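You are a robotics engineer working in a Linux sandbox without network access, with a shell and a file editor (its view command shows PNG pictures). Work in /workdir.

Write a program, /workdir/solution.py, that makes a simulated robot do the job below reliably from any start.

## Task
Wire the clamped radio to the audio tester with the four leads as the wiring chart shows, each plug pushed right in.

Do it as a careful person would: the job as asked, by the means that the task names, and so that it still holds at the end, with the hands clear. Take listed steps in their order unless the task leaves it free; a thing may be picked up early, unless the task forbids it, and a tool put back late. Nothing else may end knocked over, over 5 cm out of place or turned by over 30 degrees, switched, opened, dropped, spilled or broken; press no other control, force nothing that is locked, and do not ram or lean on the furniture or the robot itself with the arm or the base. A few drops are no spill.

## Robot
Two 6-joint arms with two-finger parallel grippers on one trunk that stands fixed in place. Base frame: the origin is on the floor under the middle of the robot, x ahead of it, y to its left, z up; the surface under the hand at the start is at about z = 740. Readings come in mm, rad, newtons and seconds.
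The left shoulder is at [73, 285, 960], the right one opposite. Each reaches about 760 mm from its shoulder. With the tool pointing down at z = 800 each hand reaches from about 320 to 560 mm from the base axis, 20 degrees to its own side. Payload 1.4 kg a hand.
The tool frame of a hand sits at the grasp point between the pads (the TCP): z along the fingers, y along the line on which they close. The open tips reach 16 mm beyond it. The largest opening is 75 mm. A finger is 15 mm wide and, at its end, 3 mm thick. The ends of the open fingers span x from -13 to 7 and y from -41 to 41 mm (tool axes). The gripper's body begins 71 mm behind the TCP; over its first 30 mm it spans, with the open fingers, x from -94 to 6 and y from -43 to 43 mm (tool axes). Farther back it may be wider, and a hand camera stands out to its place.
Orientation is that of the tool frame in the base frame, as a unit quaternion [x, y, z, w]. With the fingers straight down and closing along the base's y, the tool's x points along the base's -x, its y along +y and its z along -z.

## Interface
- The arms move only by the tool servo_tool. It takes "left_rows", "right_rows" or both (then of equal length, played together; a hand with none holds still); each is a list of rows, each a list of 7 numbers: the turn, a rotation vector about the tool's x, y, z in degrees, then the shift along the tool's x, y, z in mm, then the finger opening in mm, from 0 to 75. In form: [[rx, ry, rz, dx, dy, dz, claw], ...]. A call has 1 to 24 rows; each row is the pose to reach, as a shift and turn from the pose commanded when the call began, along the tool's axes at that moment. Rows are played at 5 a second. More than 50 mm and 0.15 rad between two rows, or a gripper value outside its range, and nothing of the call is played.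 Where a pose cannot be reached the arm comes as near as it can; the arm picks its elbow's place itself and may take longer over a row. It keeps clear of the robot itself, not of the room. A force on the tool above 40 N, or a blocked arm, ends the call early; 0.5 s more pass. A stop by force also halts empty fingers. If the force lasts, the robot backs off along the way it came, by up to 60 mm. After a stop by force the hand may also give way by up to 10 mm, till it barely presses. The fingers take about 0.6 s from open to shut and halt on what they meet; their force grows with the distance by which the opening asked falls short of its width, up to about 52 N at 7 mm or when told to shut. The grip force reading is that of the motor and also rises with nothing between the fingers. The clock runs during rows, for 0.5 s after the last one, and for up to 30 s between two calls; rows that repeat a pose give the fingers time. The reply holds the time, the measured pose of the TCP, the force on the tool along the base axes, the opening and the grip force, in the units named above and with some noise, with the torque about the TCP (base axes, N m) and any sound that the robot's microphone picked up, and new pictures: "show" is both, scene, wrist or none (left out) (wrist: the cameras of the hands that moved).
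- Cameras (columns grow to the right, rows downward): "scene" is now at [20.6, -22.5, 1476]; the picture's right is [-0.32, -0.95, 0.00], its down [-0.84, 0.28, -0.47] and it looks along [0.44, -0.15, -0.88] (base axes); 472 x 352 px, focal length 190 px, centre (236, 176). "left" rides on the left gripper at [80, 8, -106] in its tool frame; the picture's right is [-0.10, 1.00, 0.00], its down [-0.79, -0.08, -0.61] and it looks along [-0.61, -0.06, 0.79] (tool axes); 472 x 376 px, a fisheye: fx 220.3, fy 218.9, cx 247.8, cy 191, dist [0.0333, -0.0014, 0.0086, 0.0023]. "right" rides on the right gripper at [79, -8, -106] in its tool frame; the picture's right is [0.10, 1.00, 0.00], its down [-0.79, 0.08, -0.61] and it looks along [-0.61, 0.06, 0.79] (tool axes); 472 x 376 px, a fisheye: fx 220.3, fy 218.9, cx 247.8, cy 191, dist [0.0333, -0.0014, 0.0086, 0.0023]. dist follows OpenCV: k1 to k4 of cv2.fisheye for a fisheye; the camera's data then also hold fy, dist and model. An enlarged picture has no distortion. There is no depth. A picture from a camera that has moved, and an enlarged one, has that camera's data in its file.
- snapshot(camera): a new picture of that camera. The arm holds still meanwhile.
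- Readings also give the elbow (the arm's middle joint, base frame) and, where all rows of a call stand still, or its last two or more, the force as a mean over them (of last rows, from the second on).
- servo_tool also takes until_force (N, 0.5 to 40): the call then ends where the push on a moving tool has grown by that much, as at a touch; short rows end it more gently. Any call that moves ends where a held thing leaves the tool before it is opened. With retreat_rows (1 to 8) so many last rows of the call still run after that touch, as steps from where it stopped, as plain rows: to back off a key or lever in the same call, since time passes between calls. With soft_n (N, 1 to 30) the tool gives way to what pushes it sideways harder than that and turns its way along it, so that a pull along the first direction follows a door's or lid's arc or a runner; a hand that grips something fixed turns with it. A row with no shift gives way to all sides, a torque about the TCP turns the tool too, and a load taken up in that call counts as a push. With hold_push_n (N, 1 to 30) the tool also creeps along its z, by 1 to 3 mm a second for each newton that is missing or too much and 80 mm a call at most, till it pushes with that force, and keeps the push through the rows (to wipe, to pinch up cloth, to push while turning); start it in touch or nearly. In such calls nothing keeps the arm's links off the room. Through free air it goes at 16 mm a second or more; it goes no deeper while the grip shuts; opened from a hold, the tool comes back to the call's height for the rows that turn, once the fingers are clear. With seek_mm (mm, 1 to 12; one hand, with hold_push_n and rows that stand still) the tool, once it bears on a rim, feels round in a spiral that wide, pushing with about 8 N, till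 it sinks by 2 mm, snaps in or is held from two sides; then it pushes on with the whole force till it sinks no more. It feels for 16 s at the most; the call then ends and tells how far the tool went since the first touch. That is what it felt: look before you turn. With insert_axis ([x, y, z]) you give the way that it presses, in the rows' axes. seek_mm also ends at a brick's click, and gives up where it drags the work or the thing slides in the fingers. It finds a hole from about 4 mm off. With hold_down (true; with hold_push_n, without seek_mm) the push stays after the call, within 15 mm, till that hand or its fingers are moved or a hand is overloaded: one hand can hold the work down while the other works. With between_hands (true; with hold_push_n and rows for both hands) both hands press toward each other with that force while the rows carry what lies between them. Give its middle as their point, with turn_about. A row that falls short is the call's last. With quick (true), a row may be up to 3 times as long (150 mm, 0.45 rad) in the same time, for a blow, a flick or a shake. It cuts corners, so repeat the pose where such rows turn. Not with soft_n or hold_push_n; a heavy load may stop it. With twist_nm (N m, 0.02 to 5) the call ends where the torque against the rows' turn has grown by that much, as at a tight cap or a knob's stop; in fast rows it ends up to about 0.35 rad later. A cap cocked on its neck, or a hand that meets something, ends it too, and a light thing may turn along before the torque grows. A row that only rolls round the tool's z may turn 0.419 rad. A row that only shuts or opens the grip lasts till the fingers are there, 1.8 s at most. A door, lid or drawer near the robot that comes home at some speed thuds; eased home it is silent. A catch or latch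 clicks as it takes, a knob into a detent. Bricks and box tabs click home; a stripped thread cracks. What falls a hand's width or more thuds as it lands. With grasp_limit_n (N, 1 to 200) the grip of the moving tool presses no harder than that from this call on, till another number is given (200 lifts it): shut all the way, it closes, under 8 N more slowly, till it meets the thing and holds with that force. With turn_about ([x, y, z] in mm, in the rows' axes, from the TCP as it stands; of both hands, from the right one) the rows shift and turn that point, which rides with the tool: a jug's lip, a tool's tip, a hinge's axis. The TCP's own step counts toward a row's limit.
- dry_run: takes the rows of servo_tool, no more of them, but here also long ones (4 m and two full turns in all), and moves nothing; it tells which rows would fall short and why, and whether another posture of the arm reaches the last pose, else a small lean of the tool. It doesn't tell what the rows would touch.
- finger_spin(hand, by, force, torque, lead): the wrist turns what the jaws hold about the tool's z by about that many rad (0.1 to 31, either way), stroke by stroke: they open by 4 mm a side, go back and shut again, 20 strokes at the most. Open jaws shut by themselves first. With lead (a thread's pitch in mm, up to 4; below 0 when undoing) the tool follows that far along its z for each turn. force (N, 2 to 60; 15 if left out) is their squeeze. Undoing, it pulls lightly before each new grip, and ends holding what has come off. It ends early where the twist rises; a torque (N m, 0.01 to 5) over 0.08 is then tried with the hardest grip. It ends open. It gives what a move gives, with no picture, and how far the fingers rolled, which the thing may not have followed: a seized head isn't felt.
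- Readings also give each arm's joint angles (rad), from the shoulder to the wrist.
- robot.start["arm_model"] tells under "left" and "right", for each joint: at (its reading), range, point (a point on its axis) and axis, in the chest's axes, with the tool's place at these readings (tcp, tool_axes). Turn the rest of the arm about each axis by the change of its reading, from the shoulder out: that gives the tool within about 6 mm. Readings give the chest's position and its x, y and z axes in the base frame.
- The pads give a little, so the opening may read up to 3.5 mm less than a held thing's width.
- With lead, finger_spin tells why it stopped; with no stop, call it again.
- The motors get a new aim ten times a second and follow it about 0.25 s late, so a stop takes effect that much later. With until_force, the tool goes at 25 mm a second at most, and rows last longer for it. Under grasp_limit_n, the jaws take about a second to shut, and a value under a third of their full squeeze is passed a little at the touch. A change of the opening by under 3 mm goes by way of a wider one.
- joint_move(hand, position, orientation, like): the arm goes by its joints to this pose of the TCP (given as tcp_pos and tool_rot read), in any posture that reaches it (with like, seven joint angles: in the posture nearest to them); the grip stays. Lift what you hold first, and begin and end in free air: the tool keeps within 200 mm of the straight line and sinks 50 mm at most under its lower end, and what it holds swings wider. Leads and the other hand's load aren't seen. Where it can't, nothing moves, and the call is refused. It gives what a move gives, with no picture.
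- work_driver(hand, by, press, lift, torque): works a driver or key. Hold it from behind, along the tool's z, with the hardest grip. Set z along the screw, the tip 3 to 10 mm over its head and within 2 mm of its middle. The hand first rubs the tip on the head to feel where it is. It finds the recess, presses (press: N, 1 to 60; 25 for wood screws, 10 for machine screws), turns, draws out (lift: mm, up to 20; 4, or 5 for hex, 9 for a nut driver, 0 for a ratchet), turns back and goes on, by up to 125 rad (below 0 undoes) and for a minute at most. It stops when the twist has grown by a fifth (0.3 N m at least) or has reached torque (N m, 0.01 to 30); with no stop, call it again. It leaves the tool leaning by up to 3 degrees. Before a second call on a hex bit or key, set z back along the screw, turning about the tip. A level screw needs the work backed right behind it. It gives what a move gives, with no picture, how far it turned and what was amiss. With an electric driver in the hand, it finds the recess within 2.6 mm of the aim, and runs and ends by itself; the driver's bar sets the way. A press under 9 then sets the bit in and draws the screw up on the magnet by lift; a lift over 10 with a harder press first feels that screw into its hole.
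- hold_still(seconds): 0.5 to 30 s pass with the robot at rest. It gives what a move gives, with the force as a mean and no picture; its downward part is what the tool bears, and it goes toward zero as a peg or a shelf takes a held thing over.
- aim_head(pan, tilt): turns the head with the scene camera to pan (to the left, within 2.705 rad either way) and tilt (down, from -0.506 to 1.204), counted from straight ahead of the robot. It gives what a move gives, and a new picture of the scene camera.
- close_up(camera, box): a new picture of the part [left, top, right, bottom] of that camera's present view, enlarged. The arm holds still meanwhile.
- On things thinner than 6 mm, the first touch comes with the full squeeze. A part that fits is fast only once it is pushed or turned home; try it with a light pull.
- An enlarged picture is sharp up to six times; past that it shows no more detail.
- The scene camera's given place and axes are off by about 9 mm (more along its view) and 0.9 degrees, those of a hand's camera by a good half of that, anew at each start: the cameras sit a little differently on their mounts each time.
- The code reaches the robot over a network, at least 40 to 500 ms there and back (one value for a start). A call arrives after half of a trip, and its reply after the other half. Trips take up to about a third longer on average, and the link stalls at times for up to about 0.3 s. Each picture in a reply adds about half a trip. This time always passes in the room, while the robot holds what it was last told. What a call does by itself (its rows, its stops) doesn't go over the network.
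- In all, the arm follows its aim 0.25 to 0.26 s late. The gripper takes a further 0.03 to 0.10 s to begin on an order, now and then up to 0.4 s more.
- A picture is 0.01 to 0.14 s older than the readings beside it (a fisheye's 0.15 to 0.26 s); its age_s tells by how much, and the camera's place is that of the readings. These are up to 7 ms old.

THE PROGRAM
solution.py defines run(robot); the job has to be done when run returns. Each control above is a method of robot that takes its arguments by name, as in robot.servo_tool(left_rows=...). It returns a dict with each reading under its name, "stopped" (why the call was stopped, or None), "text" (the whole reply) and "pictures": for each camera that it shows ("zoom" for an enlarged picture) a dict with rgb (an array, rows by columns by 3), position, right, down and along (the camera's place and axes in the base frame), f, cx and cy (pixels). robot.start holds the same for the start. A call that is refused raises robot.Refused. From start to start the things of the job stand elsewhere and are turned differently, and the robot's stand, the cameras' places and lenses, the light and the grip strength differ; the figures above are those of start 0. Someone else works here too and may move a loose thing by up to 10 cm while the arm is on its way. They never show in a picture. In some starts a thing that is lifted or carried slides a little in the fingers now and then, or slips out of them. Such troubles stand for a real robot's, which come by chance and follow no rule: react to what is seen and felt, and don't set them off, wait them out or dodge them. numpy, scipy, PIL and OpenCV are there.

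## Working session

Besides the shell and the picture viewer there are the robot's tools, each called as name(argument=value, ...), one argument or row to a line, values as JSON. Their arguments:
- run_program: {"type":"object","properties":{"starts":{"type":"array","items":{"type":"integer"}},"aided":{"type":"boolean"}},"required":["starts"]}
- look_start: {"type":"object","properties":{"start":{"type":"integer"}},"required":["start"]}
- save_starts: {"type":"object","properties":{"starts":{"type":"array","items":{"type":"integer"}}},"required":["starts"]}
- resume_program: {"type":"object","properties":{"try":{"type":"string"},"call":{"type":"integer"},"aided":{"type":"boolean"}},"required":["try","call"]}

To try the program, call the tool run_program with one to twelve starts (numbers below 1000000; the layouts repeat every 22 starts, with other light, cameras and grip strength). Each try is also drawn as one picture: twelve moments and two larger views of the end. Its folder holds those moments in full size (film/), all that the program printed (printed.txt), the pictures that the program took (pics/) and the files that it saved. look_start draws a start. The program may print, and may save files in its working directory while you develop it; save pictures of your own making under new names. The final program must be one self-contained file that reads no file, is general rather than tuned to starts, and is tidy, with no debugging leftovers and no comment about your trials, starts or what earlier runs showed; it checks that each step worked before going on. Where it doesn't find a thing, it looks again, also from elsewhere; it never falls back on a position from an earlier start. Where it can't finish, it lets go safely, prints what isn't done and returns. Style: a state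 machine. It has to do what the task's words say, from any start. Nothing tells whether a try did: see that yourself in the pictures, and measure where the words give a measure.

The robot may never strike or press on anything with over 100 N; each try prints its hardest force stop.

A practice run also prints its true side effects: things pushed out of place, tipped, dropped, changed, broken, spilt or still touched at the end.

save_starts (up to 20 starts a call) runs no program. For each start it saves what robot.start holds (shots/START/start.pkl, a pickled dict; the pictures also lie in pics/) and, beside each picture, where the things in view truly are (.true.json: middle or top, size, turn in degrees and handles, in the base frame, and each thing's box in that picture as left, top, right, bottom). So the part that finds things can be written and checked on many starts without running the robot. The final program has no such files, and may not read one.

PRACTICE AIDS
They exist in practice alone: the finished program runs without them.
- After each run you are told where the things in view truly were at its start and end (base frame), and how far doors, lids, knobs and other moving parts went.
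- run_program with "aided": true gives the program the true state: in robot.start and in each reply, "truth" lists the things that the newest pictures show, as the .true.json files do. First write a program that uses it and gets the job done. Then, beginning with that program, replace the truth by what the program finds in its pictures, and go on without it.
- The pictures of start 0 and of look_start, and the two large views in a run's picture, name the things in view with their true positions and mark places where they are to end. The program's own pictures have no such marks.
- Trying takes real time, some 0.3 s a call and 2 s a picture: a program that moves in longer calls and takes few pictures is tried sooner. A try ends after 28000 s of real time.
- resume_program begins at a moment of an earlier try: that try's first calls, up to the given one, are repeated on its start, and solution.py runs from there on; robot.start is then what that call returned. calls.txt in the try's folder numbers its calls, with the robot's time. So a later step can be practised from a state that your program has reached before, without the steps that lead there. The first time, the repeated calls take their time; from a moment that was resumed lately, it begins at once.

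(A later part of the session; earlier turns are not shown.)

```bash
cd /workdir; cat dev/hook.py; cat dev/brief.sh; awk '$1>=400 && $1<=500' runs/034_start350/log.txt | cut -c1-220
```

```text
# ================= development hooks =================
import os, pickle, time, traceback, sys
np.set_printoptions(precision=1, suppress=True, linewidth=220)
DBG = {'n': 0, 't': 0.0, 'truth': None, 'state': '', 'W': None, 'reply': None, 'pic': None}
os.makedirs('dbg', exist_ok=True)
LOG = open('log.txt', 'w', buffering=1)
def log(*a): print(f"{DBG['t']:6.1f}", *a, file=LOG)
def _six(T): return np.r_[T[:3, 3], np.degrees(turn_of(T[:3, :3]))]
def _dots(im, px, col, r=0.9):
    for u in np.asarray(px).reshape(-1, 2):
        if np.abs(u).max() < 5000: cv2.circle(im, tuple(int(x) for x in np.round(u * 16)), int(r * 16), col, -1, cv2.LINE_AA, 4)
def _save(tag, im, text='', **data):
    DBG['n'] += 1; name = f"dbg/{DBG['n']:03d}_{tag}"
    im = im.copy(); cv2.putText(im, f"{DBG['n']} {tag} {text}", (3, 13), 0, 0.42, (0, 255, 255), 1, cv2.LINE_AA)
    cv2.imwrite(name + '.jpg', im[:, :, ::-1], [cv2.IMWRITE_JPEG_QUALITY, 88])
    if data: pickle.dump(data, open(name + '.pkl', 'wb'))
    return DBG['n']
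def _vd(v): return {k: x for k, x in v.__dict__.items() if k != 'image'}
def _wrap(cls, name, after):
    f = getattr(cls, name)
    def g(self, *a, **k):
        r = f(self, *a, **k)
        try: after(self, r, *a, **k)
        except Exception: log('HOOK', traceback.format_exc())
        return r
    setattr(cls, name, g)
def _true(colour, p):
    ts = [t for t in DBG['truth'] or [] if t['name'] == colour + ' plug']
    if not ts: return ''
    t = min(ts, key=lambda t: norm(np.array(t['centre']) - p)); return "true %d %d %d yaw %d tilt %d" % (*t['centre'], (t['yaw'] + 270) % 360 - 180, t['tilt'])
def _plug(tag):
    def after(self, T, guess, *a):
        im = self.view.rgb.copy(); job = DBG['W'].job; X = T if T is not None else getattr(self, 'last', T)
        if X is not None:
            _dots(im, self.view.project(place(X, self.outline(X)[0][::2])), (255, 0, 255) if T is not None else (255, 0, 0))
            _dots(im, self.view.project(place(X, [[15 + PIN_LENGTH[job.colour], 0, 0]])), (0, 255, 255), 2)
        n = _save(tag, im, f'{self.quality[0]:.2f} {self.quality[1]:.2f}', view=_vd(self.view), guess=guess, T=T, tool=job.arm.tool, colour=job.colour, gap=job.arm.gap, args=a)
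        if X is not None:
            rel = _six(inv(job.arm.tool @ inv(job.hold.pose)) @ X)
            log(f'  [{n}] {tag} {"" if T is not None else "NONE"} q {self.quality[0]:.2f} {self.quality[1]:.2f} at {X[:3, 3]} {np.degrees(heading(X)):.0f} rel {rel}', _six(inv(guess) @ X)[[0, 2]] if tag == 'hand' else '', _true(job.colour, X[:3, 3]))
    return after
def _fit(self, r, *a):
    if r[1] > getattr(self, 'quality', (-9,))[0]: self.last, self.quality = r[0], (r[1], self.scores(r[0], np.zeros((1, 3)), 1.2)[0])
_wrap(PlugFinder, 'fit', _fit)
_wrap(PlugFinder, 'on_bench', _plug('bench')); _wrap(PlugFinder, 'in_hand', _plug('hand'))
def _learn(self, T, view, hidden):
    im = view.rgb.copy(); im[hidden > 0] //= 2
    if T is not None: _dots(im, view.project(place(T, np.r_[self.rim, SOCKETS])), (255, 0, 255))
    n = _save('learn', im, view=_vd(view), hidden=hidden, pose=self.pose, name=self.name, T=T)
    log(f'  [{n}] learn', self.name, np.round(getattr(self, 'quality', 0), 2).tolist(), None if T is None else _six(T), 'guess', _six(self.pose))
_wrap(Panel, 'learn', _learn)
MOVES = []
_glide = Arm.glide
def glide(self, poses, *a, **k):
    rec = dict(state=DBG['state'], side=self.side, n=DBG['n'], t=DBG['t'], q0=self.joints, unsure=self.unsure, dist=apart(self.aim, poses[-1])[0])
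    _glide(self, poses, *a, **k)
    rec.update(q=self.joints, lag=self.turns(self.tool, poses[-1]), model=self.lag, err=self.tool[:3, 3] - poses[-1][:3, 3]); MOVES.append(rec); pickle.dump(MOVES, open('dbg/moves.pkl', 'wb'))
Arm.glide = glide
_look = Arm.look
def look(self, points):
    DBG['view'] = _look(self, points); return DBG['view']
Arm.look = look
_find_cable = Wiring.find_cable
def find_cable(self, pinch):
    r = None
    try:
        r = _find_cable(self, pinch); return r
    finally:
        v = DBG['view']; im = v.rgb.copy(); _dots(im, v.project(place(pinch, [[0, 0, 14]])), (255, 0, 0), 2)
        if r is not None: _dots(im, v.project(place(r, [[x, 0, 14] for x in (-8, 0, 8)])), (255, 0, 255), 2)
        n = _save('cable', im, view=_vd(v), pinch=pinch, tool=self.job.arm.tool); log(f'  [{n}] cable', None if r is None else _six(inv(pinch) @ r))
Wiring.find_cable = find_cable
_wrap(Wiring, 'presence', lambda self, r, c, n: log('  presence', c, n, round(float(r), 2)))
_wrap(Wiring, 'lift', lambda self, r, arm, plug: log('  gap', arm.gap))
_wrap(Planner, 'job', lambda self, r, c, n, p, arms: len(arms) == 1 and log('  replanned', r and (np.degrees([r.hold.lean, r.hold.roll]), r.spot is not None)))
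_wrap(Arm, 'grip', lambda self, r, o, **k: o < 5 and log('  shut', self.gap, DBG['reply'][self.side + '_grasp_force']))
_wrap(Panel, 'track', lambda self, T, view, hidden, guess, reach: DBG.update(track=(self, T, view, hidden, guess, reach)))
def _sight(self, ok, *a):
    P, T, view, hidden, guess, reach = DBG['track']; im = view.rgb.copy(); arm = self.job.arm; X = arm.tool @ self.grip
    cv2.drawContours(im, cv2.findContours(hidden, cv2.RETR_LIST, cv2.CHAIN_APPROX_NONE)[0], -1, (0, 120, 255), 1)
    if T is not None: _dots(im, view.project(place(T, P.rim)), (255, 0, 255)); _dots(im, view.project(place(T, SOCKETS)), (255, 128, 0), 1.6)
    _dots(im, view.project(place(X, PlugFinder(view, self.job.colour).outline(X)[0][::2])), (0, 255, 0))
    _dots(im, view.project(place(X, [[15 + PIN_LENGTH[self.job.colour], 0, 0]])), (0, 255, 255), 1.6)
    n = _save('sight', im, f"{DBG['state']} {self.miss if T is not None else 'NONE'}", view=_vd(view), hidden=hidden, guess=guess, reach=reach, name=P.name, T=T, tool=arm.tool, grip=self.grip, colour=self.job.colour, gap=arm.gap)
    if T is None: log(f'  [{n}] sight NONE', np.round(getattr(P, 'quality', 0), 2).tolist())
    else: log(f'  [{n}] miss', self.miss, 'tilt', _six(inv(T) @ X)[3:], _true(self.job.colour, X[:3, 3]))
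_wrap(Wiring, 'sight', _sight)
def _choose(self, job):
    L = self.layout; b = L.bench; im = L.rgb.copy(); im[~L.seen] = im[~L.seen] * 0.6
    for c in COLOURS:
        for sc, T in L.plugs(c) if any((c, u) not in self.work.seated for u in UNITS) else []:
            a, e = b.cells(place(T, [[0, 0, 0], [30, 0, 0]])).astype(int); cv2.arrowedLine(im, tuple(map(int, a)), tuple(map(int, e)), (255, 0, 255), 1)
            cv2.putText(im, f'{sc:.2f}', (int(a[0]) - 10, int(a[1]) - 9), 0, 0.33, (0, 0, 255), 1)
    pt = lambda T: tuple(int(x) for x in b.cells(T[:3, 3])); text = 'None'
    if isinstance(job, Job):
        cv2.circle(im, pt(job.plug), 16, (0, 255, 255), 1); h = job.hold
        if job.spot is not None: cv2.circle(im, pt(job.spot), 8, (0, 0, 255), 1)
        text = f'{job.colour} {job.arm.side} -> {job.unit}{"" if job.spot is None else " RELAY"} cost {job.cost:.1f} lean {np.degrees(h.lean):.0f} roll {np.degrees(h.roll):.0f}{" back" * h.backward}' + ('' if job.spot is None else f' spot {job.spot[:2, 3]} {np.degrees(heading(job.spot)):.0f}')
        extra = f'at {job.plug[:2, 3]} {np.degrees(heading(job.plug)):.0f} ' + _true(job.colour, job.plug[:3, 3])
    elif job:
        cv2.arrowedLine(im, pt(job.tool), pt(shifted(job.tool, job.pull)), (0, 255, 255), 1); text = f'tug {job.colour} {job.arm.side}'; extra = f'{job.tool[:2, 3]} by {job.pull[:2]}'
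    else: extra = ''
    n = _save('layout', im, text, layout=dict(rgb=L.rgb, seen=L.seen, bench=(b.front, b.back, b.right, b.left)), panels={k: p.pose for k, p in self.work.panels.items()}, seated=set(self.work.seated), sockets=self.work.sockets, failures=dict(self.work.failures))
    log(f'[{n}] JOB', text, extra)
_wrap(Planner, 'choose', _choose)
_camera_offset = camera_offset
def camera_offset(view, tool, gap):
    r = _camera_offset(view, tool, gap); n = _save('tips', view.rgb, view=_vd(view), tool=tool, gap=gap); log(f'  [{n}] offset', r); return r
for _s in State:
    if _s is not State.DONE:
        def _mk(name, f):
            def g(self):
                DBG['state'] = name
                if name not in ('choose', 'line_up', 'carry', 'grasp', 'approach'): log(name.upper())
                try: return f(self)
                except Exception as e: log('!!', name, type(e).__name__, str(e)[:160]); raise
            return g
        setattr(Wiring, _s.name.lower(), _mk(_s.name.lower(), getattr(Wiring, _s.name.lower())))
class _Robot:
    def __init__(self, robot): self._r = robot; self.start = robot.start; self.Refused = robot.Refused; self.calls = self.pics = 0
    def __getattr__(self, name):
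        def call(**k):
            r = getattr(self._r, name)(**k); self.calls += 1; self.pics += len(r.get('pictures') or ())
            DBG['t'] = r.get('t', DBG['t']); DBG['reply'] = r
            if r.get('truth') is not None and r.get('pictures'): DBG['truth'] = r['truth']
            if name == 'hold_still': log('  sway')
            if r.get('heard'): log('  heard', r['heard'])
            if r.get('stopped'): log('  stopped', r['stopped'][8:75])
            x = [l for l in r.get('text', '').split('\n') if 'short' in l or 'reach' in l or 'clear' in l]
            if x: log('  note', x[0][:160])
            return r
        return call
def run(robot):
    R = _Robot(robot); W = DBG['W'] = Wiring(R); t0 = time.time(); c0 = time.process_time()
    try: W.run()
    except Exception: log(traceback.format_exc()); raise
    finally:
        if W.work: pickle.dump({k: p.__dict__ for k, p in W.work.panels.items()}, open('dbg/panels.pkl', 'wb'))
        log('END seated', len(W.work.seated) if W.work else None, 'rounds', W.rounds, 'calls', R.calls, 'pics', R.pics, f'real {time.time() - t0:.0f} cpu {time.process_time() - c0:.0f}')
#!/bin/bash
# one line per job
for d in /workdir/runs/$1*; do echo "== $(basename $d)"; python3 - $d/log.txt <<'PY'
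import sys,re
out=''
for l in open(sys.argv[1]):
    t=l[:6].strip(); b=l[7:].strip()
    if 'JOB' in b: out+='\n'+t+' '+re.sub(r' cost [\d.-]+| true.*','',b).replace('JOB ','')+' |'
    elif ' bench ' in b: out+='b' if 'NONE' not in b else 'B'
    elif ' hand ' in b[:14]: out+=' h' if 'NONE' not in b else ' H'
    elif 'miss' in b: out+='.'
    elif 'sight NONE' in b: out+='?'
    elif b in('ENTER','PUSH','BACK_OFF','RELEASE','RELAY'): out+={'ENTER':'E','PUSH':'P','BACK_OFF':'<','RELEASE':' OK','RELAY':' laid'}[b]
    elif b.startswith('heard'): out+='*' if 'snap' in b else '('+b+')'
    elif b.startswith('!!'): out+=' !!'+b[3:70].replace('Interrupted ','')
    elif b.startswith('gap') and abs(float(b[4:])-14.1)>0.6: out+=' '+b
    elif b.startswith('shut') and abs(float(b.split()[1])-14.7)>1: out+=' '+b
    elif b.startswith('replanned'): out+=' '+b+' '
    elif b.startswith('presence'): out+=' '+b.split()[1][0]+b.split()[3]
    elif b.startswith('stopped') and 'as much as' not in b: out+=' [stop]'
    elif b=='sway': out+='~'
    elif b.startswith('note'): out+=' [note]'
    elif b.startswith('END') or 'HOOK' in b or 'Error' in l or b.startswith('LOST'): out+='\n'+t+' '+b
print(out.strip())
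PY
done
 403.9   [98] bench  q 0.87 0.84 at [436.3  88.5 755. ] 78 rel [  0.5  -4.3 -59.   -1.2   0.4   6.7]  true 430 78 747 yaw 75 tilt 90
 407.5   sway
 407.5   [99] bench NONE q 0.62 0.72 at [431.3  93.2 751.2] 72 rel [  0.5  10.4 -25.3  -1.9   1.7  -5.9]  true 430 78 747 yaw 75 tilt 90
 409.6   [100] bench NONE q 0.47 0.39 at [429.8  84.9 755. ] 85 rel [-9.8  7.5 -7.5  9.5  2.3  7. ]  true 431 78 747 yaw 75 tilt 90
 411.2   [101] bench NONE q 0.48 0.29 at [431.9  85.6 753.7] 77 rel [-7.9  7.2 -8.5 -3.   1.5 -0.6]  true 431 78 747 yaw 75 tilt 90
 412.5   [102] bench NONE q 0.53 0.60 at [430.4  99.9 748.7] 76 rel [  5.4  10.1 -13.   -1.1   2.3  -1.9]  true 431 78 747 yaw 75 tilt 90
 416.1   shut 2.7 13.8
 417.4 !! grasp Interrupted the fingers did not shut on the plug alone
 417.4 RECOVER
 424.6 [103] JOB white left -> radio cost 11.0 lean 30 roll 0 at [424.8  91. ] 72 true 430 79 747 yaw 79 tilt 90
 441.5   sway
 444.4   sway
 444.4   [104] bench  q 0.75 0.59 at [424.8  87.3 744.3] 80 rel [ -0.7   3.7 -68.1   4.4   1.6   8.1]  true 430 79 747 yaw 79 tilt 90
 447.1   note left hand out of reach, approached as far as the arm can: row 5 (row 5: joint 6 at its end (1 is at the shoulder); short by 9.0 mm and 0.035 rad)
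 448.9   sway
 451.8   sway
 455.6   sway
 455.6   [105] bench  q 0.81 0.74 at [427.6  86.8 745. ] 80 rel [ -3.1   1.5 -26.9   4.8   1.5   2. ]  true 430 79 747 yaw 79 tilt 90
 459.4   sway
 462.2   sway
 466.0   sway
 466.0   [106] bench  q 0.78 0.72 at [428.   85.7 745. ] 80 rel [-1.4  1.3 -8.   4.6  1.1  2. ]  true 430 79 747 yaw 79 tilt 90
 469.1   sway
 471.9   sway
 475.7   sway
 475.7   [107] bench  q 0.69 0.56 at [427.9  85.5 744.7] 80 rel [-0.7 -0.8 -5.1  4.2  0.9  2.6]  true 430 79 747 yaw 79 tilt 90
 478.8   sway
 481.6   sway
 485.4   sway
 485.4   [108] bench  q 0.70 0.54 at [428.1  85.6 744.5] 80 rel [ 0.8 -0.4 -4.5  4.  -0.3  3.3]  true 430 79 747 yaw 79 tilt 90
 488.3   shut 14.2 12.4
 491.1   gap 13.7
 493.8   [109] hand  q 0.57 0.63 at [401.1  44.4 825. ] 2 rel [ 0.5 -0.2 -1.9  0.  -0.4  0. ] [-0.3  2.5] true 407 38 825 yaw 1 tilt 71
 495.4   [110] miss [-43.2  -1.4  12. ] tilt [-1.7  0.6  0.2] true 431 17 794 yaw 0 tilt 91
 498.3   [111] miss [-22.7  -5.7   0.8] tilt [-0.5  0.9 -0. ] true 452 14 784 yaw 0 tilt 91
 499.9   [112] miss [-18.1  -4.5   0.8] tilt [-0.7  0.6  0.1] true 457 14 784 yaw 0 tilt 91
```

```bash
cd /workdir; cat dev/t_fing.py; cat dev/t_jam.py; ls runs | tail -20
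```

```text
from t_track import *
import re
rows=[]
for d in sorted(sum((glob.glob(f'/workdir/runs/{b}_start*') for b in sys.argv[1:]),[])):
    last=None; state=''
    for l in open(d+'/log.txt'):
        m=re.search(r'\[(\d+)\] miss \[(.*?)\] tilt \[(.*?)\] true (\S+) (\S+) (\S+) yaw (\S+) tilt (\S+)',l)
        if m: last=m
        if l.strip().endswith('PUSH'): state='P'
        if state=='P' and (l.strip().endswith('RELEASE') or l.strip().endswith('BACK_OFF')):
            state=''
            p=pickle.load(open(f'{d}/dbg/{int(last.group(1)):03d}_sight.pkl','rb'))
            pts=np.vstack([np.linspace(FINGER[a],FINGER[b],30) for a,b in ((1,6),(6,10),(0,1))]); pts=np.vstack([(pts+[0,p['gap']/2,0])*[1,s,1] for s in (1,-1)])
            f=place(inv(p['T'])@p['tool'],pts); f=f[f[:,2]<FACE[p['name']][2]+2]
            x=float(last.group(4)); face=462 if x<465 else 512
            full={'black':447,'red':437,'white':439,'yellow':439}[p['colour']]+(50 if x>465 else 0)
            rows.append((d[-12:],last.group(1),p['colour'],l.split()[-1],round(-f[:,0].max(),1),x-full,round(float(last.group(2).split()[0])-PIN_LENGTH[p['colour']],1)))
R=[r for r in rows if r[3]=='RELEASE']
for lo,hi in ((-9,0),(0,1),(1,2),(2,3),(3,4),(4,6),(6,9),(9,30)):
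    A=np.array([r[5] for r in R if lo<=r[4]<hi])
    if len(A): print('finger gap',lo,hi,len(A),'true short mean %.2f min %.0f'%(A.mean(),A.min()), 'n<=-2:',(A<=-2).sum())
for r in rows:
    if r[4]<2 or r[5]<=-2 and r[5]>-8: print(*r)
import glob,re,sys,numpy as np
R=[]
for d in sorted(sum((glob.glob(f'runs/{b}_start*') for b in sys.argv[1:]),[])):
    L=open(d+'/log.txt').read().splitlines(); cur=None; last=None
    for l in L:
        if 'JOB' in l and 'tug' not in l and 'None' not in l:
            job=re.search(r'JOB (\w+) (\w+) -> (\w+).*lean (\d+) roll (-?\d+)',l).groups()
        m=re.search(r'\[(\d+)\] miss \[(.*?)\] tilt \[(.*?)\] true (\S+) (\S+) (\S+) yaw (\S+) tilt (\S+)',l)
        if m:
            last=(float(m.group(2).split()[0]),float(m.group(3).split()[1]),90-int(m.group(8)))
            if cur is not None: cur['seq'].append(last); cur['txt']+=' %.0f/%.1f/%d'%last
        if l.endswith('PUSH'): cur=dict(d=d[5:],job=job,before=last,seq=[],txt='%.0f/%.1f/%d |'%last,snap=None)
        if cur is not None:
            if 'heard snap' in l and cur['snap'] is None: cur['snap']=len(cur['seq']); cur['txt']+=' *'
            if 'blocked' in l: cur['txt']+=' B'+re.search(r'row (\d+)',l).group(1)
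            if l.endswith('RELEASE') or l.endswith('BACK_OFF'): cur['end']=l.split()[-1]; R.append(cur); cur=None
for c in ('red','yellow','white','black'):
    A=[r for r in R if r['job'][0]==c]
    print(c,len(A),'first',sum(r['snap']==0 for r in A),'second',sum(r['snap']==1 for r in A),'third',sum(r['snap']==2 for r in A),'none',sum(r['snap'] is None for r in A))
B=[r for r in R if r['job'][0]=='black']
for t in range(-6,9):
    A=[r for r in B if r['before'][2]==t]
    if A: print('true nose-down',t,len(A),'first',sum(r['snap']==0 for r in A),'later',sum(r['snap'] in (1,2) for r in A),'none',sum(r['snap'] is None for r in A))
for r in R:
    if r['snap']!=0: print(r['d'],*r['job'],r['txt'],r['end'])
031_start327
031_start328
031_start329
031_start330
031_start331
031_start333
032_start330
033_start330
034_start332
034_start334
034_start335
034_start339
034_start341
034_start344
034_start347
034_start349
034_start350
034_start351
034_start352
034_start353
```

```bash
cd /workdir; python3 dev/t_jam.py 034; bash dev/brief.sh 034_start350; sed -n 405,425p runs/034_start350/calls.txt | cut -c1-200
```

```text
red 24 first 22 second 2 third 0 none 0
yellow 24 first 19 second 5 third 0 none 0
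white 27 first 20 second 4 third 0 none 3
black 33 first 15 second 6 third 1 none 9
true nose-down -2 3 first 1 later 1 none 1
true nose-down -1 6 first 3 later 0 none 3
true nose-down 0 10 first 9 later 0 none 1
true nose-down 1 3 first 2 later 0 none 0
true nose-down 2 2 first 0 later 0 none 2
true nose-down 3 3 first 0 later 3 none 0
true nose-down 4 1 first 0 later 1 none 0
true nose-down 5 4 first 0 later 2 none 1
true nose-down 8 1 first 0 later 0 none 1
034_start332 white right radio 40 -21 2/0.0/-4 | 9/0.6/-4 * 14/0.7/-4 13/0.7/-3 RELEASE
034_start332 black right tester 30 0 13/0.1/5 | 22/0.9/6 B11 25/-2.1/3 25/0.8/3 B11 31/-6.8/2 B12 30/4.3/3 BACK_OFF
034_start332 black right tester 30 0 10/1.1/2 | 28/-0.1/1 30/-0.7/3 30/1.4/2 B12 32/-6.2/1 B11 29/3.8/4 BACK_OFF
034_start332 black right tester 30 0 14/0.3/1 | 32/-0.5/1 33/-1.2/3 33/0.1/2 * B12 34/-6.6/1 35/-2.8/3 RELEASE
034_start335 yellow right radio 35 0 5/-0.1/-3 | 12/-0.0/-3 * 15/0.2/-3 15/0.3/-2 RELEASE
034_start339 white left radio 30 0 5/-0.2/-3 | 12/-0.1/-3 * 16/1.1/-2 16/-0.4/-3 RELEASE
034_start339 red right radio 35 0 3/-0.2/-1 | 4/1.7/1 * 11/1.5/0 12/1.0/0 RELEASE
034_start339 black left radio 35 0 12/0.8/5 | 19/1.5/5 * 32/-0.9/2 32/-0.9/2 RELEASE
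034_start339 black right tester 20 -14 10/1.0/2 | 27/-0.0/1 B11 28/-3.0/-1 B11 29/2.0/3 B12 28/-6.1/-1 B12 29/5.1/3 BACK_OFF
034_start339 black right tester 20 -14 12/0.5/8 | B10 13/2.9/10 B11 20/-1.8/5 B11 19/3.8/5 B11 12/-3.3/1 B11 17/7.4/9 BACK_OFF
034_start339 black right tester 20 -7 11/0.6/3 | 20/2.0/4 * B11 32/-4.0/1 32/-1.3/2 RELEASE
034_start341 black right tester 35 0 10/0.9/3 | 18/2.2/4 * 30/-0.0/2 31/0.9/2 RELEASE
034_start344 white right radio 30 0 4/0.0/-4 | 10/0.8/-3 * 14/1.5/-2 14/1.1/-2 RELEASE
034_start344 yellow left radio 25 0 1/0.2/-4 | 8/1.1/-3 * 11/1.2/-3 11/1.6/-2 11/1.5/-3 12/1.5/-3 RELEASE
034_start349 white right radio 25 0 5/-0.3/-3 | 13/-0.1/-2 * 16/1.1/-2 16/0.5/-2 RELEASE
034_start349 yellow right radio 35 0 5/-0.3/-3 | 12/0.6/-3 * 16/0.6/-3 15/-0.1/-3 RELEASE
034_start349 black left radio 35 0 12/0.5/5 | 15/2.8/7 * 32/-0.9/2 32/-0.9/2 RELEASE
034_start350 white right tester 20 0 1/0.6/-2 | 1/1.8/-1 BACK_OFF
034_start350 white right tester 20 0 1/0.5/-2 | 2/2.3/0 BACK_OFF
034_start350 white right tester 20 0 -0/0.8/-2 | -1/2.5/0 BACK_OFF
034_start350 yellow right radio 35 0 1/0.5/-4 | 10/0.7/-4 * 14/1.7/-3 14/0.4/-4 RELEASE
034_start350 black left radio 35 7 12/0.7/-1 | 28/-0.2/-1 28/-0.5/1 28/1.0/2 28/-0.3/3 28/1.5/-1 BACK_OFF
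034_start350 black left radio 30 0 12/0.0/-1 | 28/-0.5/-1 27/-0.2/0 28/1.1/1 28/-0.4/3 28/1.2/-1 BACK_OFF
034_start350 black left radio 35 0 10/0.4/-2 | 25/1.0/-2 25/0.5/-1 27/0.6/-1 28/0.2/3 27/1.8/0 BACK_OFF
034_start350 black left radio 35 0 13/0.3/0 | 29/0.3/0 28/0.4/0 29/0.6/1 29/-0.1/3 29/1.0/-1 BACK_OFF
034_start350 black left radio 35 0 13/-0.4/-1 | 28/-0.3/-1 28/-0.5/0 29/0.7/2 29/-0.3/3 28/0.9/-1 BACK_OFF
034_start350 black left radio 35 0 11/0.4/5 | 18/1.5/6 29/-0.9/3 29/0.2/1 * 30/-0.8/3 30/-0.6/3 RELEASE
034_start350 black right tester 35 0 12/0.5/3 | 20/1.7/4 * 30/0.4/2 30/0.8/1 RELEASE
034_start351 black right tester 30 0 10/0.8/4 | 17/2.5/4 * 30/0.0/2 30/-0.5/1 RELEASE
034_start353 yellow right radio 35 0 3/-0.2/-4 | 11/0.4/-3 * 15/0.9/-3 15/0.6/-3 RELEASE
034_start353 red right radio 30 0 4/-0.5/-1 | 4/1.2/0 * 12/0.6/0 13/0.4/0 RELEASE
034_start353 black left radio 35 7 10/-0.1/-2 | 26/-0.1/-1 26/0.2/-1 * 30/0.6/0 29/0.1/-1 RELEASE
== 034_start350
20.7 [7] white right -> tester lean 20 roll 0 at [ 439.8 -237.5] -96 |~bbb h.....E.P.< h......E.P.< h......E.P.< !!back_off the plug does not go in
124.1 [37] yellow right -> tester lean 25 roll 0 at [ 406.8 -345.5] -84 |bbb h...E.P*.. OK
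181.4 [48] yellow right -> radio lean 35 roll 0 at [373.8  92.5] 90 |bbb h.....E.< h....E.P.*.~. OK
264.0 [68] red right -> tester lean 25 roll 0 at [ 367.8 -437. ] -102 |bbb h....E.P*.. OK
322.5 [80] red left -> radio lean 25 roll 0 at [432.3  55. ] 42 |bbbbb h......E.P*.. OK
387.4 [97] white right -> radio lean 35 roll 0 at [426.3  88. ] 72 |b~BBBB shut 2.7 13.8 !!grasp the fingers did not shut on the plug alone
424.6 [103] white left -> radio lean 30 roll 0 at [424.8  91. ] 72 |~~b [note]~~~b~~~b~~~b~~~b h......E.P*.. OK
523.9 [119] white right -> tester lean 25 roll 0 at [ 330.3 -206. ] -48 |bbb h....E.P*.. OK
575.7 [131] black left -> radio lean 35 roll 7 at [523.8 257.5] -30 |bbb h...E.P....~.< [stop] !!carry stopped in row 3 (left hand): the force on the to
650.0 [145] black left -> radio lean 30 roll 0 at [366.3  71.5] 0 |~bbbb h...E.P.~.~...< [stop] !!carry stopped in row 3 (left hand): the force on the to
727.1 [160] black left -> radio lean 35 roll 0 at [390.3 107.5] -48 |~b~bb h...E.P..~...< !!back_off the plug does not go in
802.8 [174] black left -> radio lean 35 roll 0 at [493.8 200.5] -6 |bbbb h..~.E.< h~.......E.< h.......E.P.....< !!back_off the plug does not go in
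918.8 [207] black left -> radio lean 35 roll 0 at [376.8  25. ] -18 |~bbb h...E.P.....< h......E.P..~.*.. OK
1026.0 [234] black right -> tester lean 35 roll 0 at [379.8 112. ] 36 |b replanned (array([35.,  0.]), False) bbbbb h...E.P.*.. OK r1.0 y1.0 w1.0 w1.0 b1.0 r1.0 y1.0 b1.0
1088.1 END seated 8 rounds 21 calls 731 pics 318 real 2256 cpu 251
405 604.0 s close_up
406 606.4 s servo_tool
407 606.5 s close_up
408 608.1 s servo_tool
409 608.2 s close_up
410 611.3 s servo_tool
411 611.4 s close_up
412 615.1 s servo_tool
413 615.2 s close_up
414 619.3 s servo_tool
415 619.5 s close_up
416 623.5 s servo_tool
417 623.7 s close_up
418 627.9 s servo_tool
419 628.1 s close_up
420 632.4 s servo_tool
421 632.5 s close_up
422 634.1 s hold_still
423 634.3 s close_up
424 636.3 s servo_tool
425 637.4 s servo_tool
```

```bash
cd /workdir; awk '$1>=500 && $1<=640' runs/034_start350/log.txt | cut -c1-160
```

```text
 501.5   [113] miss [-8.9 -3.1 -0.5] tilt [-0.5  0.1 -0.2] true 466 16 783 yaw 0 tilt 92
 502.9   [114] miss [-8.7 -2.9 -0.8] tilt [-0.1  0.4 -0. ] true 467 17 783 yaw 0 tilt 91
 504.5   [115] miss [-6.3 -1.1 -1.1] tilt [-0.4  0.1  0.3] true 469 18 783 yaw 0 tilt 92
 504.5 ENTER
 507.3   [116] miss [3.8 0.1 0.7] tilt [-0.  -0.3 -0.2] true 479 19 785 yaw 0 tilt 92
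 507.3 PUSH
 511.1   heard snap
 511.1   [117] miss [13.5  0.1  0.1] tilt [-0.1  0.4  0. ] true 489 19 786 yaw 0 tilt 91
 515.3   [118] miss [13.8  0.1  0.2] tilt [-0.2 -0.   0. ] true 489 19 786 yaw 0 tilt 91
 515.3 RELEASE
 523.9 [119] JOB white right -> tester cost 11.5 lean 25 roll 0 at [ 330.3 -206. ] -48 true 342 -213 747 yaw -46 tilt 90
 538.6   [120] bench  q 0.93 0.95 at [ 340.9 -206.6  752.3] -42 rel [  8.8   8.7 -57.2  -0.1   0.1   5.6]  true 342 -213 747 yaw -46 tilt 90
 540.5   [121] bench  q 0.98 0.98 at [ 339.6 -205.6  751.9] -43 rel [ -0.4   3.  -21.    0.6  -0.9   0.1]  true 342 -213 747 yaw -46 tilt 90
 542.5   [122] bench  q 0.94 0.94 at [ 338.5 -203.8  751.3] -43 rel [-2.5  2.2 -1.   0.5 -2.   0.1]  true 342 -213 747 yaw -46 tilt 90
 544.8   shut 14.4 12.8
 547.6   gap 13.7
 549.5   [123] hand  q 0.69 0.68 at [ 402.2 -142.9  822.7] -0 rel [-2.  -0.  -1.2 -0.  -1.9 -0. ] [ 0.5 -0.2] true 405 -149 823 yaw -4 tilt 67
 551.1   [124] miss [-36.8  -8.2 -12.6] tilt [ 2.6  3.5 -3.5] true 437 -153 777 yaw -4 tilt 85
 553.3   [125] miss [-16.9  -0.8  -0.9] tilt [0.2 1.5 0.3] true 457 -147 786 yaw 0 tilt 88
 555.0   [126] miss [-5.   1.7  2. ] tilt [-0.2  0.4 -0. ] true 469 -146 789 yaw 0 tilt 90
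 556.4   [127] miss [-3.7  0.9  0.6] tilt [-0.1 -0.1 -0.1] true 469 -146 786 yaw 0 tilt 91
 556.4 ENTER
 559.1   [128] miss [ 4.9  0.  -0.2] tilt [-0.2  0.1 -0.1] true 478 -147 786 yaw 0 tilt 90
 559.1 PUSH
 563.3   heard snap
 563.3   [129] miss [15.7 -0.2 -0.4] tilt [-0.1 -0.5 -0.1] true 489 -147 786 yaw 0 tilt 91
 567.7   [130] miss [15.5  0.   0.1] tilt [ 0.2 -0.3 -0. ] true 489 -147 786 yaw 0 tilt 90
 567.7 RELEASE
 575.7 [131] JOB black left -> radio cost 41.6 lean 35 roll 7 at [523.8 257.5] -30 true 535 240 747 yaw -28 tilt 90
 589.6   [132] bench  q 0.79 0.84 at [523.1 244.1 734.1] -29 rel [ -0.5 -16.3 -79.4  -5.3   2.6   0.5]  true 535 240 747 yaw -28 tilt 90
 592.6   [133] bench  q 0.96 0.99 at [525.5 244.7 735.6] -29 rel [  0.5   0.6 -17.4  -3.8   2.6   0.1]  true 535 240 747 yaw -28 tilt 90
 594.4   [134] bench  q 0.94 0.99 at [524.6 246.6 736.6] -29 rel [-2.   0.4  0.1 -3.4  3.1  0.8]  true 535 240 747 yaw -28 tilt 90
 596.5   shut 14.8 6.3
 600.0   gap 14.1
 602.0   [135] hand  q 0.72 0.65 at [373.5  74.9 818.1] -0 rel [-2.  -0.4  1.3  7.   3.   0.2] [-0.1  1.3] true 385 67 817 yaw -1 tilt 67
 603.8   [136] miss [-37.8   3.1  18.3] tilt [-1.  -0.8 -0.2] true 427 65 799 yaw 0 tilt 93
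 606.4   [137] miss [-17.7  -1.8   3.9] tilt [ 0.3 -0.5 -0.2] true 450 60 787 yaw -1 tilt 93
 608.1   [138] miss [-3.3  0.9  2.2] tilt [-0.  -0.8  0. ] true 463 62 786 yaw 0 tilt 92
 608.1 ENTER
 611.3   [139] miss [11.9 -0.1  0.5] tilt [ 0.3  0.7 -0.8] true 478 62 785 yaw -1 tilt 91
 611.3 PUSH
 615.1   [140] miss [27.8  0.1  1.1] tilt [-0.  -0.2 -0.1] true 494 61 786 yaw 0 tilt 91
 619.3   [141] miss [27.9  0.1  2.5] tilt [-0.4 -0.5 -0.1] true 494 61 786 yaw 0 tilt 89
 623.5   [142] miss [27.7 -0.   1.6] tilt [ 1.1  1.  -0.2] true 494 61 787 yaw 0 tilt 88
 627.9   [143] miss [28.  -0.2  3.1] tilt [ 0.2 -0.3 -0.3] true 494 61 787 yaw 0 tilt 87
 634.1   sway
 634.1   [144] miss [27.7  0.3 -0.2] tilt [ 0.3  1.5 -0.2] true 494 61 786 yaw 0 tilt 91
 634.1 BACK_OFF
 637.4   stopped in row 3 (left hand): the force on the tool passed its limit at 55 
 637.4 !! carry Interrupted stopped in row 3 (left hand): the force on the tool passed its limit at 55 N (the readings are from after the stop); the commanded p
 637.4 RECOVER
```

```bash
cd /workdir; ls -t dev | head -30; ls runs/032_start330 runs/033_start330; cat runs/033_start330/printed.txt | head -30; ls runs/034_start350
```

```text
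t_fing.py
sol.py
t_over.py
parts_031
t_jam.py
t_cap.py
t_pitch.py
t_lay2.py
t_lay22.py
parts_030
parts_029
t_seat.py
parts_025
t_cast.py
hook.py
t_trace.py
sheet.py
t_one.py
t_hand2.py
t_bias.py
parts_024
t_why.py
t_chain2.py
gt.py
t_multi.py
parts_023
t_route.py
exp_pinch.py
t_tug.py
t_plan2.py
runs/032_start330:
calls.txt
film
film.png
pics
printed.txt
solution.py

runs/033_start330:
calls.txt
film
film.png
pics
printed.txt
solution.py
t: 323.0
left_tcp_pos: [197.9, 374.2, 977.1]
left_tool_rot: [-0.245, 0.963, 0.03, 0.113]
left_force: [0.5, -0.1, 0.8]
left_wrist_torque: [0.0, 0.01, -0.04]
left_finger_gap: 26.9
left_grasp_force: 0.0
left_joint angles: [-0.494, -0.501, 0.0, 2.196, 1.213, 1.573, 0.003]
left_elbow: [-34.2, 248.9, 1190.7]
right_tcp_pos: [291.8, -550.9, 841.2]
right_tool_rot: [0.635, 0.714, -0.201, 0.216]
right_force: [-0.7, -0.4, -1.2]
right_wrist_torque: [-0.01, -0.02, -0.03]
right_finger_gap: 26.9
right_grasp_force: 0.1
right_joint angles: [-0.705, 0.166, 0.0, 2.283, 0.236, 1.974, 0.653]
right_elbow: [109.0, -340.8, 1220.1]
right joints allow a turn about the tool's z of: [1.396, -2.793]
chest position: [0.0, -0.0, 960.1]
chest axes: [[1.0, 0.0, 0.0], [0.0, 1.0, 0.0], [0.0, 0.0, 1.0]]
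head pan, tilt: [-0.199, 1.002]
stops so far: 1, the hardest at 40 N
stopped in row 2 (right hand): the force on the tool passed its limit at 40 N (the readings are from after the stop); the commanded pose is now the measured one
calls.txt
dbg
film
film.png
log.txt
pics
printed.txt
solution.py
```

```bash
cd /workdir; cat runs/033_start330/solution.py | head -60; ls runs/034_start350/dbg | grep -n "^13[5-9]\|^14[0-4]\|panels"; sed -n 395,412p runs/034_start350/calls.txt | cut -c1-200; cat dev/parts/45_panel.py
```

```text
def run(robot):
    print(robot.start['text'][:1800])
    robot.aim_head(pan=-0.9,tilt=1.0)
    robot.close_up(camera='scene',box=[140,100,340,260])
269:135_hand.jpg
270:135_hand.pkl
271:136_sight.jpg
272:136_sight.pkl
273:137_sight.jpg
274:137_sight.pkl
275:138_sight.jpg
276:138_sight.pkl
277:139_sight.jpg
278:139_sight.pkl
279:140_sight.jpg
280:140_sight.pkl
281:141_sight.jpg
282:141_sight.pkl
283:142_sight.jpg
284:142_sight.pkl
285:143_sight.jpg
286:143_sight.pkl
287:144_sight.jpg
288:144_sight.pkl
498:panels.pkl
395 592.6 s servo_tool
396 592.8 s close_up
397 594.4 s servo_tool
398 594.5 s close_up
399 596.5 s servo_tool
400 597.7 s servo_tool
401 600.0 s servo_tool
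402 602.0 s servo_tool
403 602.1 s close_up
404 603.8 s servo_tool
405 604.0 s close_up
406 606.4 s servo_tool
407 606.5 s close_up
408 608.1 s servo_tool
409 608.2 s close_up
410 611.3 s servo_tool
411 611.4 s close_up
412 615.1 s servo_tool
# ---------------------------------------------------------------- panels, seen from a hand

class Panel:
    """The front of a unit. Its labels and holes are learnt from one picture and tracked in later ones."""
    CELL, PATCH = 0.4, 12
    HALF_WIDTH, LOW, HIGH = 86.0, -8.0, 20.0
    SPREAD = np.array([30, 30, 30, 0.06, 0.06, 0.06])

    def __init__(self, name, T):
        self.name, self.pose = name, T
        self.marks = None
        self.patches = []
        half, foot, top = FACE[name]
        ys, zs = np.linspace(4 - half, half - 4, 40), np.linspace(foot + 4, top - 4, 10)
        edges = ((corners([0], ys, [top]), [0, 0, 1]), (corners([0], ys, [foot]), [0, 0, -1]),
                 (corners([0], [half], zs), [0, 1, 0]), (corners([0], [-half], zs), [0, -1, 0]))
        self.rim = np.vstack([points for points, _ in edges])
        self.outward = np.vstack([np.tile(way, (len(points), 1)) for points, way in edges]).astype(float)

    def _ink(self, view, T, margin=0.0):
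        grid = face_grid(T, self.CELL, self.HALF_WIDTH + margin, self.LOW - margin, self.HIGH + margin)
        return ink(view.colours(grid), int(11 / self.CELL)), grid

    def _point(self, row, column):
        return [0.0, self.HALF_WIDTH - column * self.CELL, self.HIGH - row * self.CELL]

    def learn(self, view, hidden):
        """Fits the pose to the four holes and the rim and keeps the face's marks; gives the pose as seen, or None."""
        pixels = find_holes(view, self.pose)
        if pixels is None:
            return None
        holes = point_misfit(view, SOCKETS, pixels)
        T = settle(self.pose, [(holes, 20)], self.pose, [200, 200, 200, 0.002, 0.002, 0.002])
        T = settle(T, [(holes, 0.2)], self.pose, self.SPREAD)
        for reach in (4, 2, 1):
            rim, _ = outline_misfit(view, T, self.rim, self.outward, reach, hidden)
            T = settle(T, [(holes, 0.1), (rim, 0.3 + 0.2 * reach)], self.pose, self.SPREAD)
        self.marks, grid = self._ink(view, T)
        if np.abs(holes(T)).max() > 0.8 or pick(hidden, view.project(grid)).any() or not view.sees(grid).all():
            return None
        spots = [(y, LABEL_Z) for y in np.arange(-80, 81, 3.0)] + [(y, 0) for y in SOCKETS[:, 1]]
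        boxes = [(round((self.HIGH - z) / self.CELL), round((self.HALF_WIDTH - y) / self.CELL)) for y, z in spots]
        self.patches = [box for box in boxes if (self._patch(self.marks, *box) > 0.25).mean() > 0.1]
        return T

    def _patch(self, marks, row, column, margin=0):
        return marks[row - self.PATCH:row + self.PATCH + 2 * margin + 1, column - self.PATCH:column + self.PATCH + 2 * margin + 1]

    def _likeness(self, view, T, hidden, reach):
        """For each patch, how well its visible part matches at each shift up to `reach`."""
        cells = round(reach / self.CELL)
        marks, grid = self._ink(view, T, cells * self.CELL)
        clear = ((pick(hidden, view.project(grid)) == 0) & view.sees(grid)).astype(np.float32)
        return [correlation(self._patch(marks, *box, cells), self._patch(clear, *box, cells), self._patch(self.marks, *box))
                for box in self.patches], cells

    def track(self, view, hidden, guess, reach):
        """The pose as seen in this picture, looked for within `reach` of a guess, or None."""
        maps, cells = self._likeness(view, guess, hidden, reach)
        votes = sum(cv2.dilate(np.maximum(match - 0.6, 0) ** 2, disc(reach / 4)) for match in maps)
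        row, column = np.unravel_index(cv2.GaussianBlur(votes, (0, 0), 2).argmax(), votes.shape)
        T = guess @ pose([0, (cells - column) * self.CELL, (cells - row) * self.CELL])
        spread = np.repeat([0.5, 0.002], 3) * min(reach, 24)
        for near in (min(6, reach / 2), 2.8, 1.6):
            maps, cells = self._likeness(view, T, hidden, near)
            points, seen = [], []
            for (row, column), match in zip(self.patches, maps):
                down, right = np.unravel_index(match.argmax(), match.shape)
                around = match[max(down - 1, 0):down + 2, max(right - 1, 0):right + 2]
                if match.max() > 0.75 and around.shape == (3, 3) and around.all():
                    points.append(self._point(row, column))
                    seen.append(self._point(row + down - cells + peak(around[:, 1]), column + right - cells + peak(around[1])))
            if len(points) < 4:
                return None
            marks = point_misfit(view, np.array(points), view.project(place(T, seen)))
            T = settle(T, [(marks, 0.15 * near)], guess, spread)
            rim, _ = outline_misfit(view, T, self.rim, self.outward, 0.6 * near, hidden)
            T = settle(T, [(marks, 0.15 * near), (rim, 0.3 * near)], guess, spread)
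        agree = (norm(marks(T).reshape(-1, 2), axis=1) < 0.6).sum()
        edge = (np.abs(rim(T)) < 0.6).sum()
        return T if agree >= max(4, 0.6 * len(points)) and agree + edge / 3 >= 11 else None

    def labels(self):
        """The four labels' pictures, from left to right."""
        rows = np.s_[:round((self.HIGH - LABEL_Z + 5) / self.CELL)]
        middles = np.round((self.HALF_WIDTH - SOCKETS[:, 1]) / self.CELL).astype(int)
        return [self.marks[rows, middle - 51:middle + 52] for middle in middles]

    def bores(self):
        """The four holes' radii, from left to right."""
        row = round(self.HIGH / self.CELL)
        holes = [self.marks[row - 14:row + 15, middle - 14:middle + 15]
                 for middle in np.round((self.HALF_WIDTH - SOCKETS[:, 1]) / self.CELL).astype(int)]
        return np.array([np.sqrt((hole > 0.5 * hole.max()).sum() / np.pi) * self.CELL for hole in holes])


def correlation(picture, clear, patch):
    """How well a patch matches the clear part of a picture at each shift; 0 where too little of it is clear."""
    def sums(a, b):
        return cv2.matchTemplate(a, b, cv2.TM_CCORR)

    ones, shown = np.ones_like(patch), picture * clear
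    count = np.maximum(sums(clear, ones), 1)
    mine, its = sums(shown, ones), sums(clear, patch)
    scatter = (sums(shown ** 2, ones) - mine ** 2 / count) * (sums(clear, patch ** 2) - its ** 2 / count)
    enough = (count > 0.6 * patch.size) & (its > 0.6 * patch.sum())
    return enough * (sums(shown, patch) - mine * its / count) / np.sqrt(np.maximum(scatter, 1e-2))


def peak(values):
    """Where the parabola through three values peaks, counted from the middle one."""
    return float(np.clip(0.5 * (values[0] - values[2]) / min(values[0] - 2 * values[1] + values[2], -1e-6), -1, 1))
```

save_starts(
  starts=[350,332,339],
)

```text
shots/350: start.pkl, pics/000_scene.true.json, pics/000_right.true.json, pics/000_left.true.json
shots/332: start.pkl, pics/000_scene.true.json, pics/000_right.true.json, pics/000_left.true.json
shots/339: start.pkl, pics/000_scene.true.json, pics/000_right.true.json, pics/000_left.true.json
```

```bash
cd /workdir; sed -n 1,60p dev/parts/20_view.py; cat dev/build.sh; grep -n "offset" runs/034_start350/log.txt; grep -n "class Job" -A14 dev/parts/60_plan.py; grep -n "class Workplace" -A60 dev/parts/60_plan.py
```

```text
# ---------------------------------------------------------------- pictures

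class View:
    """A picture with its camera; `offset` corrects the camera's given place, and `mat` is the mat's usual colour."""

    def __init__(self, picture, offset=(0, 0, 0), mat=MAT_RGB):
        self.rgb = np.ascontiguousarray(picture["rgb"])
        self.origin = np.asarray(picture["position"], float) + offset
        self.axes = np.array([picture["right"], picture["down"], picture["along"]], float)
        self.focal = np.array([picture["f"], picture.get("fy", picture["f"])], float)
        self.centre = np.array([picture["cx"], picture["cy"]], float) - 0.5
        self.dist = picture["dist"] if picture.get("model") == "fisheye" else None
        self.size = np.array(self.rgb.shape[1::-1])
        self.image = cv2.GaussianBlur(self.rgb.astype(np.float32), (0, 0), 0.7)
        self.mat = mat_colour(self.rgb, mat)

    def _stretch(self, angle):
        return 1 + sum(k * angle ** (2 * n + 2) for n, k in enumerate(self.dist))

    def project(self, points):
        c = (np.asarray(points, float) - self.origin) @ self.axes.T
        if self.dist is None:
            return self.centre + self.focal * c[..., :2] / np.maximum(c[..., 2:], 1e-3)
        r = norm(c[..., :2], axis=-1, keepdims=True) + 1e-9
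        angle = np.arctan2(r, c[..., 2:])
        return self.centre + self.focal * c[..., :2] / r * angle * self._stretch(angle)

    def ray(self, pixels):
        xy = (np.asarray(pixels, float) - self.centre) / self.focal
        z = np.ones_like(xy[..., :1])
        if self.dist is not None:
            r = angle = norm(xy, axis=-1, keepdims=True) + 1e-9
            for _ in range(8):
                angle = r / self._stretch(angle)
            xy, z = xy / r * np.sin(angle), np.cos(angle)
        return unit(np.concatenate([xy, z], -1) @ self.axes)

    def on_level(self, pixels, z):
        ray = self.ray(pixels)
        return self.origin + ray * (z - self.origin[2]) / ray[..., 2:]

    def sees(self, points, border=0):
        pixels = self.project(points)
        return ((pixels >= border) & (pixels <= self.size - 1 - border)).all(-1)

    def frame(self, points):
        """The box of pixels around these points, for an enlarged picture."""
        pixels = self.project(points)
        low = np.clip(pixels.min(0), 0, self.size - 24)
        return [int(v) for v in (*low, *np.clip(pixels.max(0) + 1, low + 24, self.size))]

    def cover(self, *bodies, margin=0):
        """A mask of the pixels that convex bodies, given by their corners, cover."""
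        mask = np.zeros(self.rgb.shape[:2], np.uint8)
        for body in bodies:
            cv2.fillConvexPoly(mask, cv2.convexHull(np.clip(self.project(body), -9e3, 9e3).round().astype(np.int32)), 1)
        return cv2.dilate(mask, disc(margin))

    def colours(self, points):
        """The picture's colours at a grid of points in space."""
#!/bin/bash
cd /workdir; python3 - "$@" <<'PY'
import glob,sys
src='\n'.join(open(f).read().rstrip('\n')+'\n\n' for f in sorted(glob.glob('dev/parts/*.py'))).rstrip('\n')+'\n'
open('dev/sol.py','w').write(src)
for f in sys.argv[1:]: src+='\n\n'+open(f).read()
open('solution.py','w').write(src)
PY
3:   9.6   [1] offset [ 8.7 -2.5 -7. ]
120: 339.5   [81] offset [-0.7 -2.9 -2.3]
13:class Job(Step):
14-    """Take the plug that lies at `plug` to its socket, or else lay it down at the handier `spot`."""
15-    plug: np.ndarray
16-    hold: Hold
17-    spot: np.ndarray = None
18-
19-    @property
20-    def tool(self):
21-        return self.plug @ self.hold.pose
22-
23-
24-@dataclass
25-class Tug(Step):
26-    """Pinch the cable with the hand at `tool` and shift it by `pull`, to bring its plug within reach."""
27-    tool: np.ndarray
31:class Workplace:
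32-    """The bench, the units and the plugs that sit in them."""
33-
34-    def __init__(self, bench, panels):
35-        self.bench, self.panels = bench, panels
36-        self.sockets = {}
37-        self.seated = set()
38-        self.failures = Counter()           # by end, a pair of colour and unit
39-        self.misses = Counter()             # pushes beside the hole, by end
40-        self.fumbles = Counter()            # failed grasps in a row, by end
41-        self.setbacks = []                  # the steps that are not to be repeated: failed ones, and tugs
42-        self.phantoms = []                  # the jobs whose plug was seen from the head but not from close by
43-
44-    @property
45-    def face_x(self):
46-        return min(panel.pose[0, 3] for panel in self.panels.values())
47-
48-    def in_socket(self, colour, name, short=0.0):
49-        """A plug's pose in its panel's frame when it is `short` of being right in."""
50-        return pose(SOCKETS[self.sockets[name][colour]] - [PLUG_HALF[0] + short, 0, 0])
51-
52-    def socket(self, colour, name, short=0.0):
53-        return self.panels[name].pose @ self.in_socket(colour, name, short)
54-
55-    def solids(self):
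56-        """What stands on the bench, as boxes (pose, low corner, high corner); the last one holds the chart."""
57-        return ([(panel.pose, *HOUSING[name]) for name, panel in self.panels.items()]
58-                + [(self.socket(*end), (-28, -8, -8), (15, 8, 8)) for end in sorted(self.seated)]
59-                + [(self.panels["radio"].pose, (180, -520, -46), (420, 95, 320))])
60-
61-    def gaps(self, points):
62-        """How far points keep from the solids, the wall, the tool cabinet and the robot's stand."""
63-        gaps = [box_gap(place(inv(T), points), low, high) for T, low, high in self.solids()]
64-        return np.min([*gaps, points[:, 1] - self.bench.right + 30,
65-                       box_gap(points, (self.bench.front + 210, self.bench.left + 35, 0), (2000, 2000, 980)),
66-                       box_gap(points, (-500, -500, 0), (170, 500, 895))], 0)
67-
68-    def clearance(self, arm, tool, opening=OPEN):
69-        """How far the hand keeps from all these, even if it is tilted by some degrees more than it reads."""
70-        points = arm.points(opening)
71-        return (self.gaps(place(tool, points)) - 0.08 * norm(points, axis=1)).min()
72-
73-    def awkwardness(self, arm, tool):
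74-        """The cost of gripping at a pose where the arm sways or sags, or where it has failed before."""
75-        failed = [apart(tool, step.tool) for step in self.setbacks if step.arm is arm]
76-        return (3 * arm.unsteadiness(tool) + ramp(norm((tool[:3, 3] - arm.pivots[0])[:2]), 500, 600)
77-                + sum(0.7 + (angle < 0.15) for distance, angle in failed if distance < 30))
78-
79-    def route(self, arm, goal):
80-        """Postures that lead to `goal`, by way of a folded arm where the hand would else come near something."""
81-        folded = [np.r_[joints[0], arm.FOLDED[1:]] for joints in (arm.joints, goal)]
82-        routes = ([goal], [np.r_[goal[0], arm.joints[1:]], goal], [np.r_[arm.joints[0], goal[1:]], goal], [*folded, goal])
83-        return min(routes, key=lambda route: len(route) / 25
84-                   + sum(ramp(self.clearance(arm, T), 70, -30) ** 2 for T in arm.arc(route, 12)))
85-
86-    def anchor(self, colour):
87-        """Where the cable leaves the lead's seated plug, or None."""
88-        return next((self.socket(*end, 25)[:3, 3] for end in self.seated if end[0] == colour), None)
89-
90-
91-class Planner:
```

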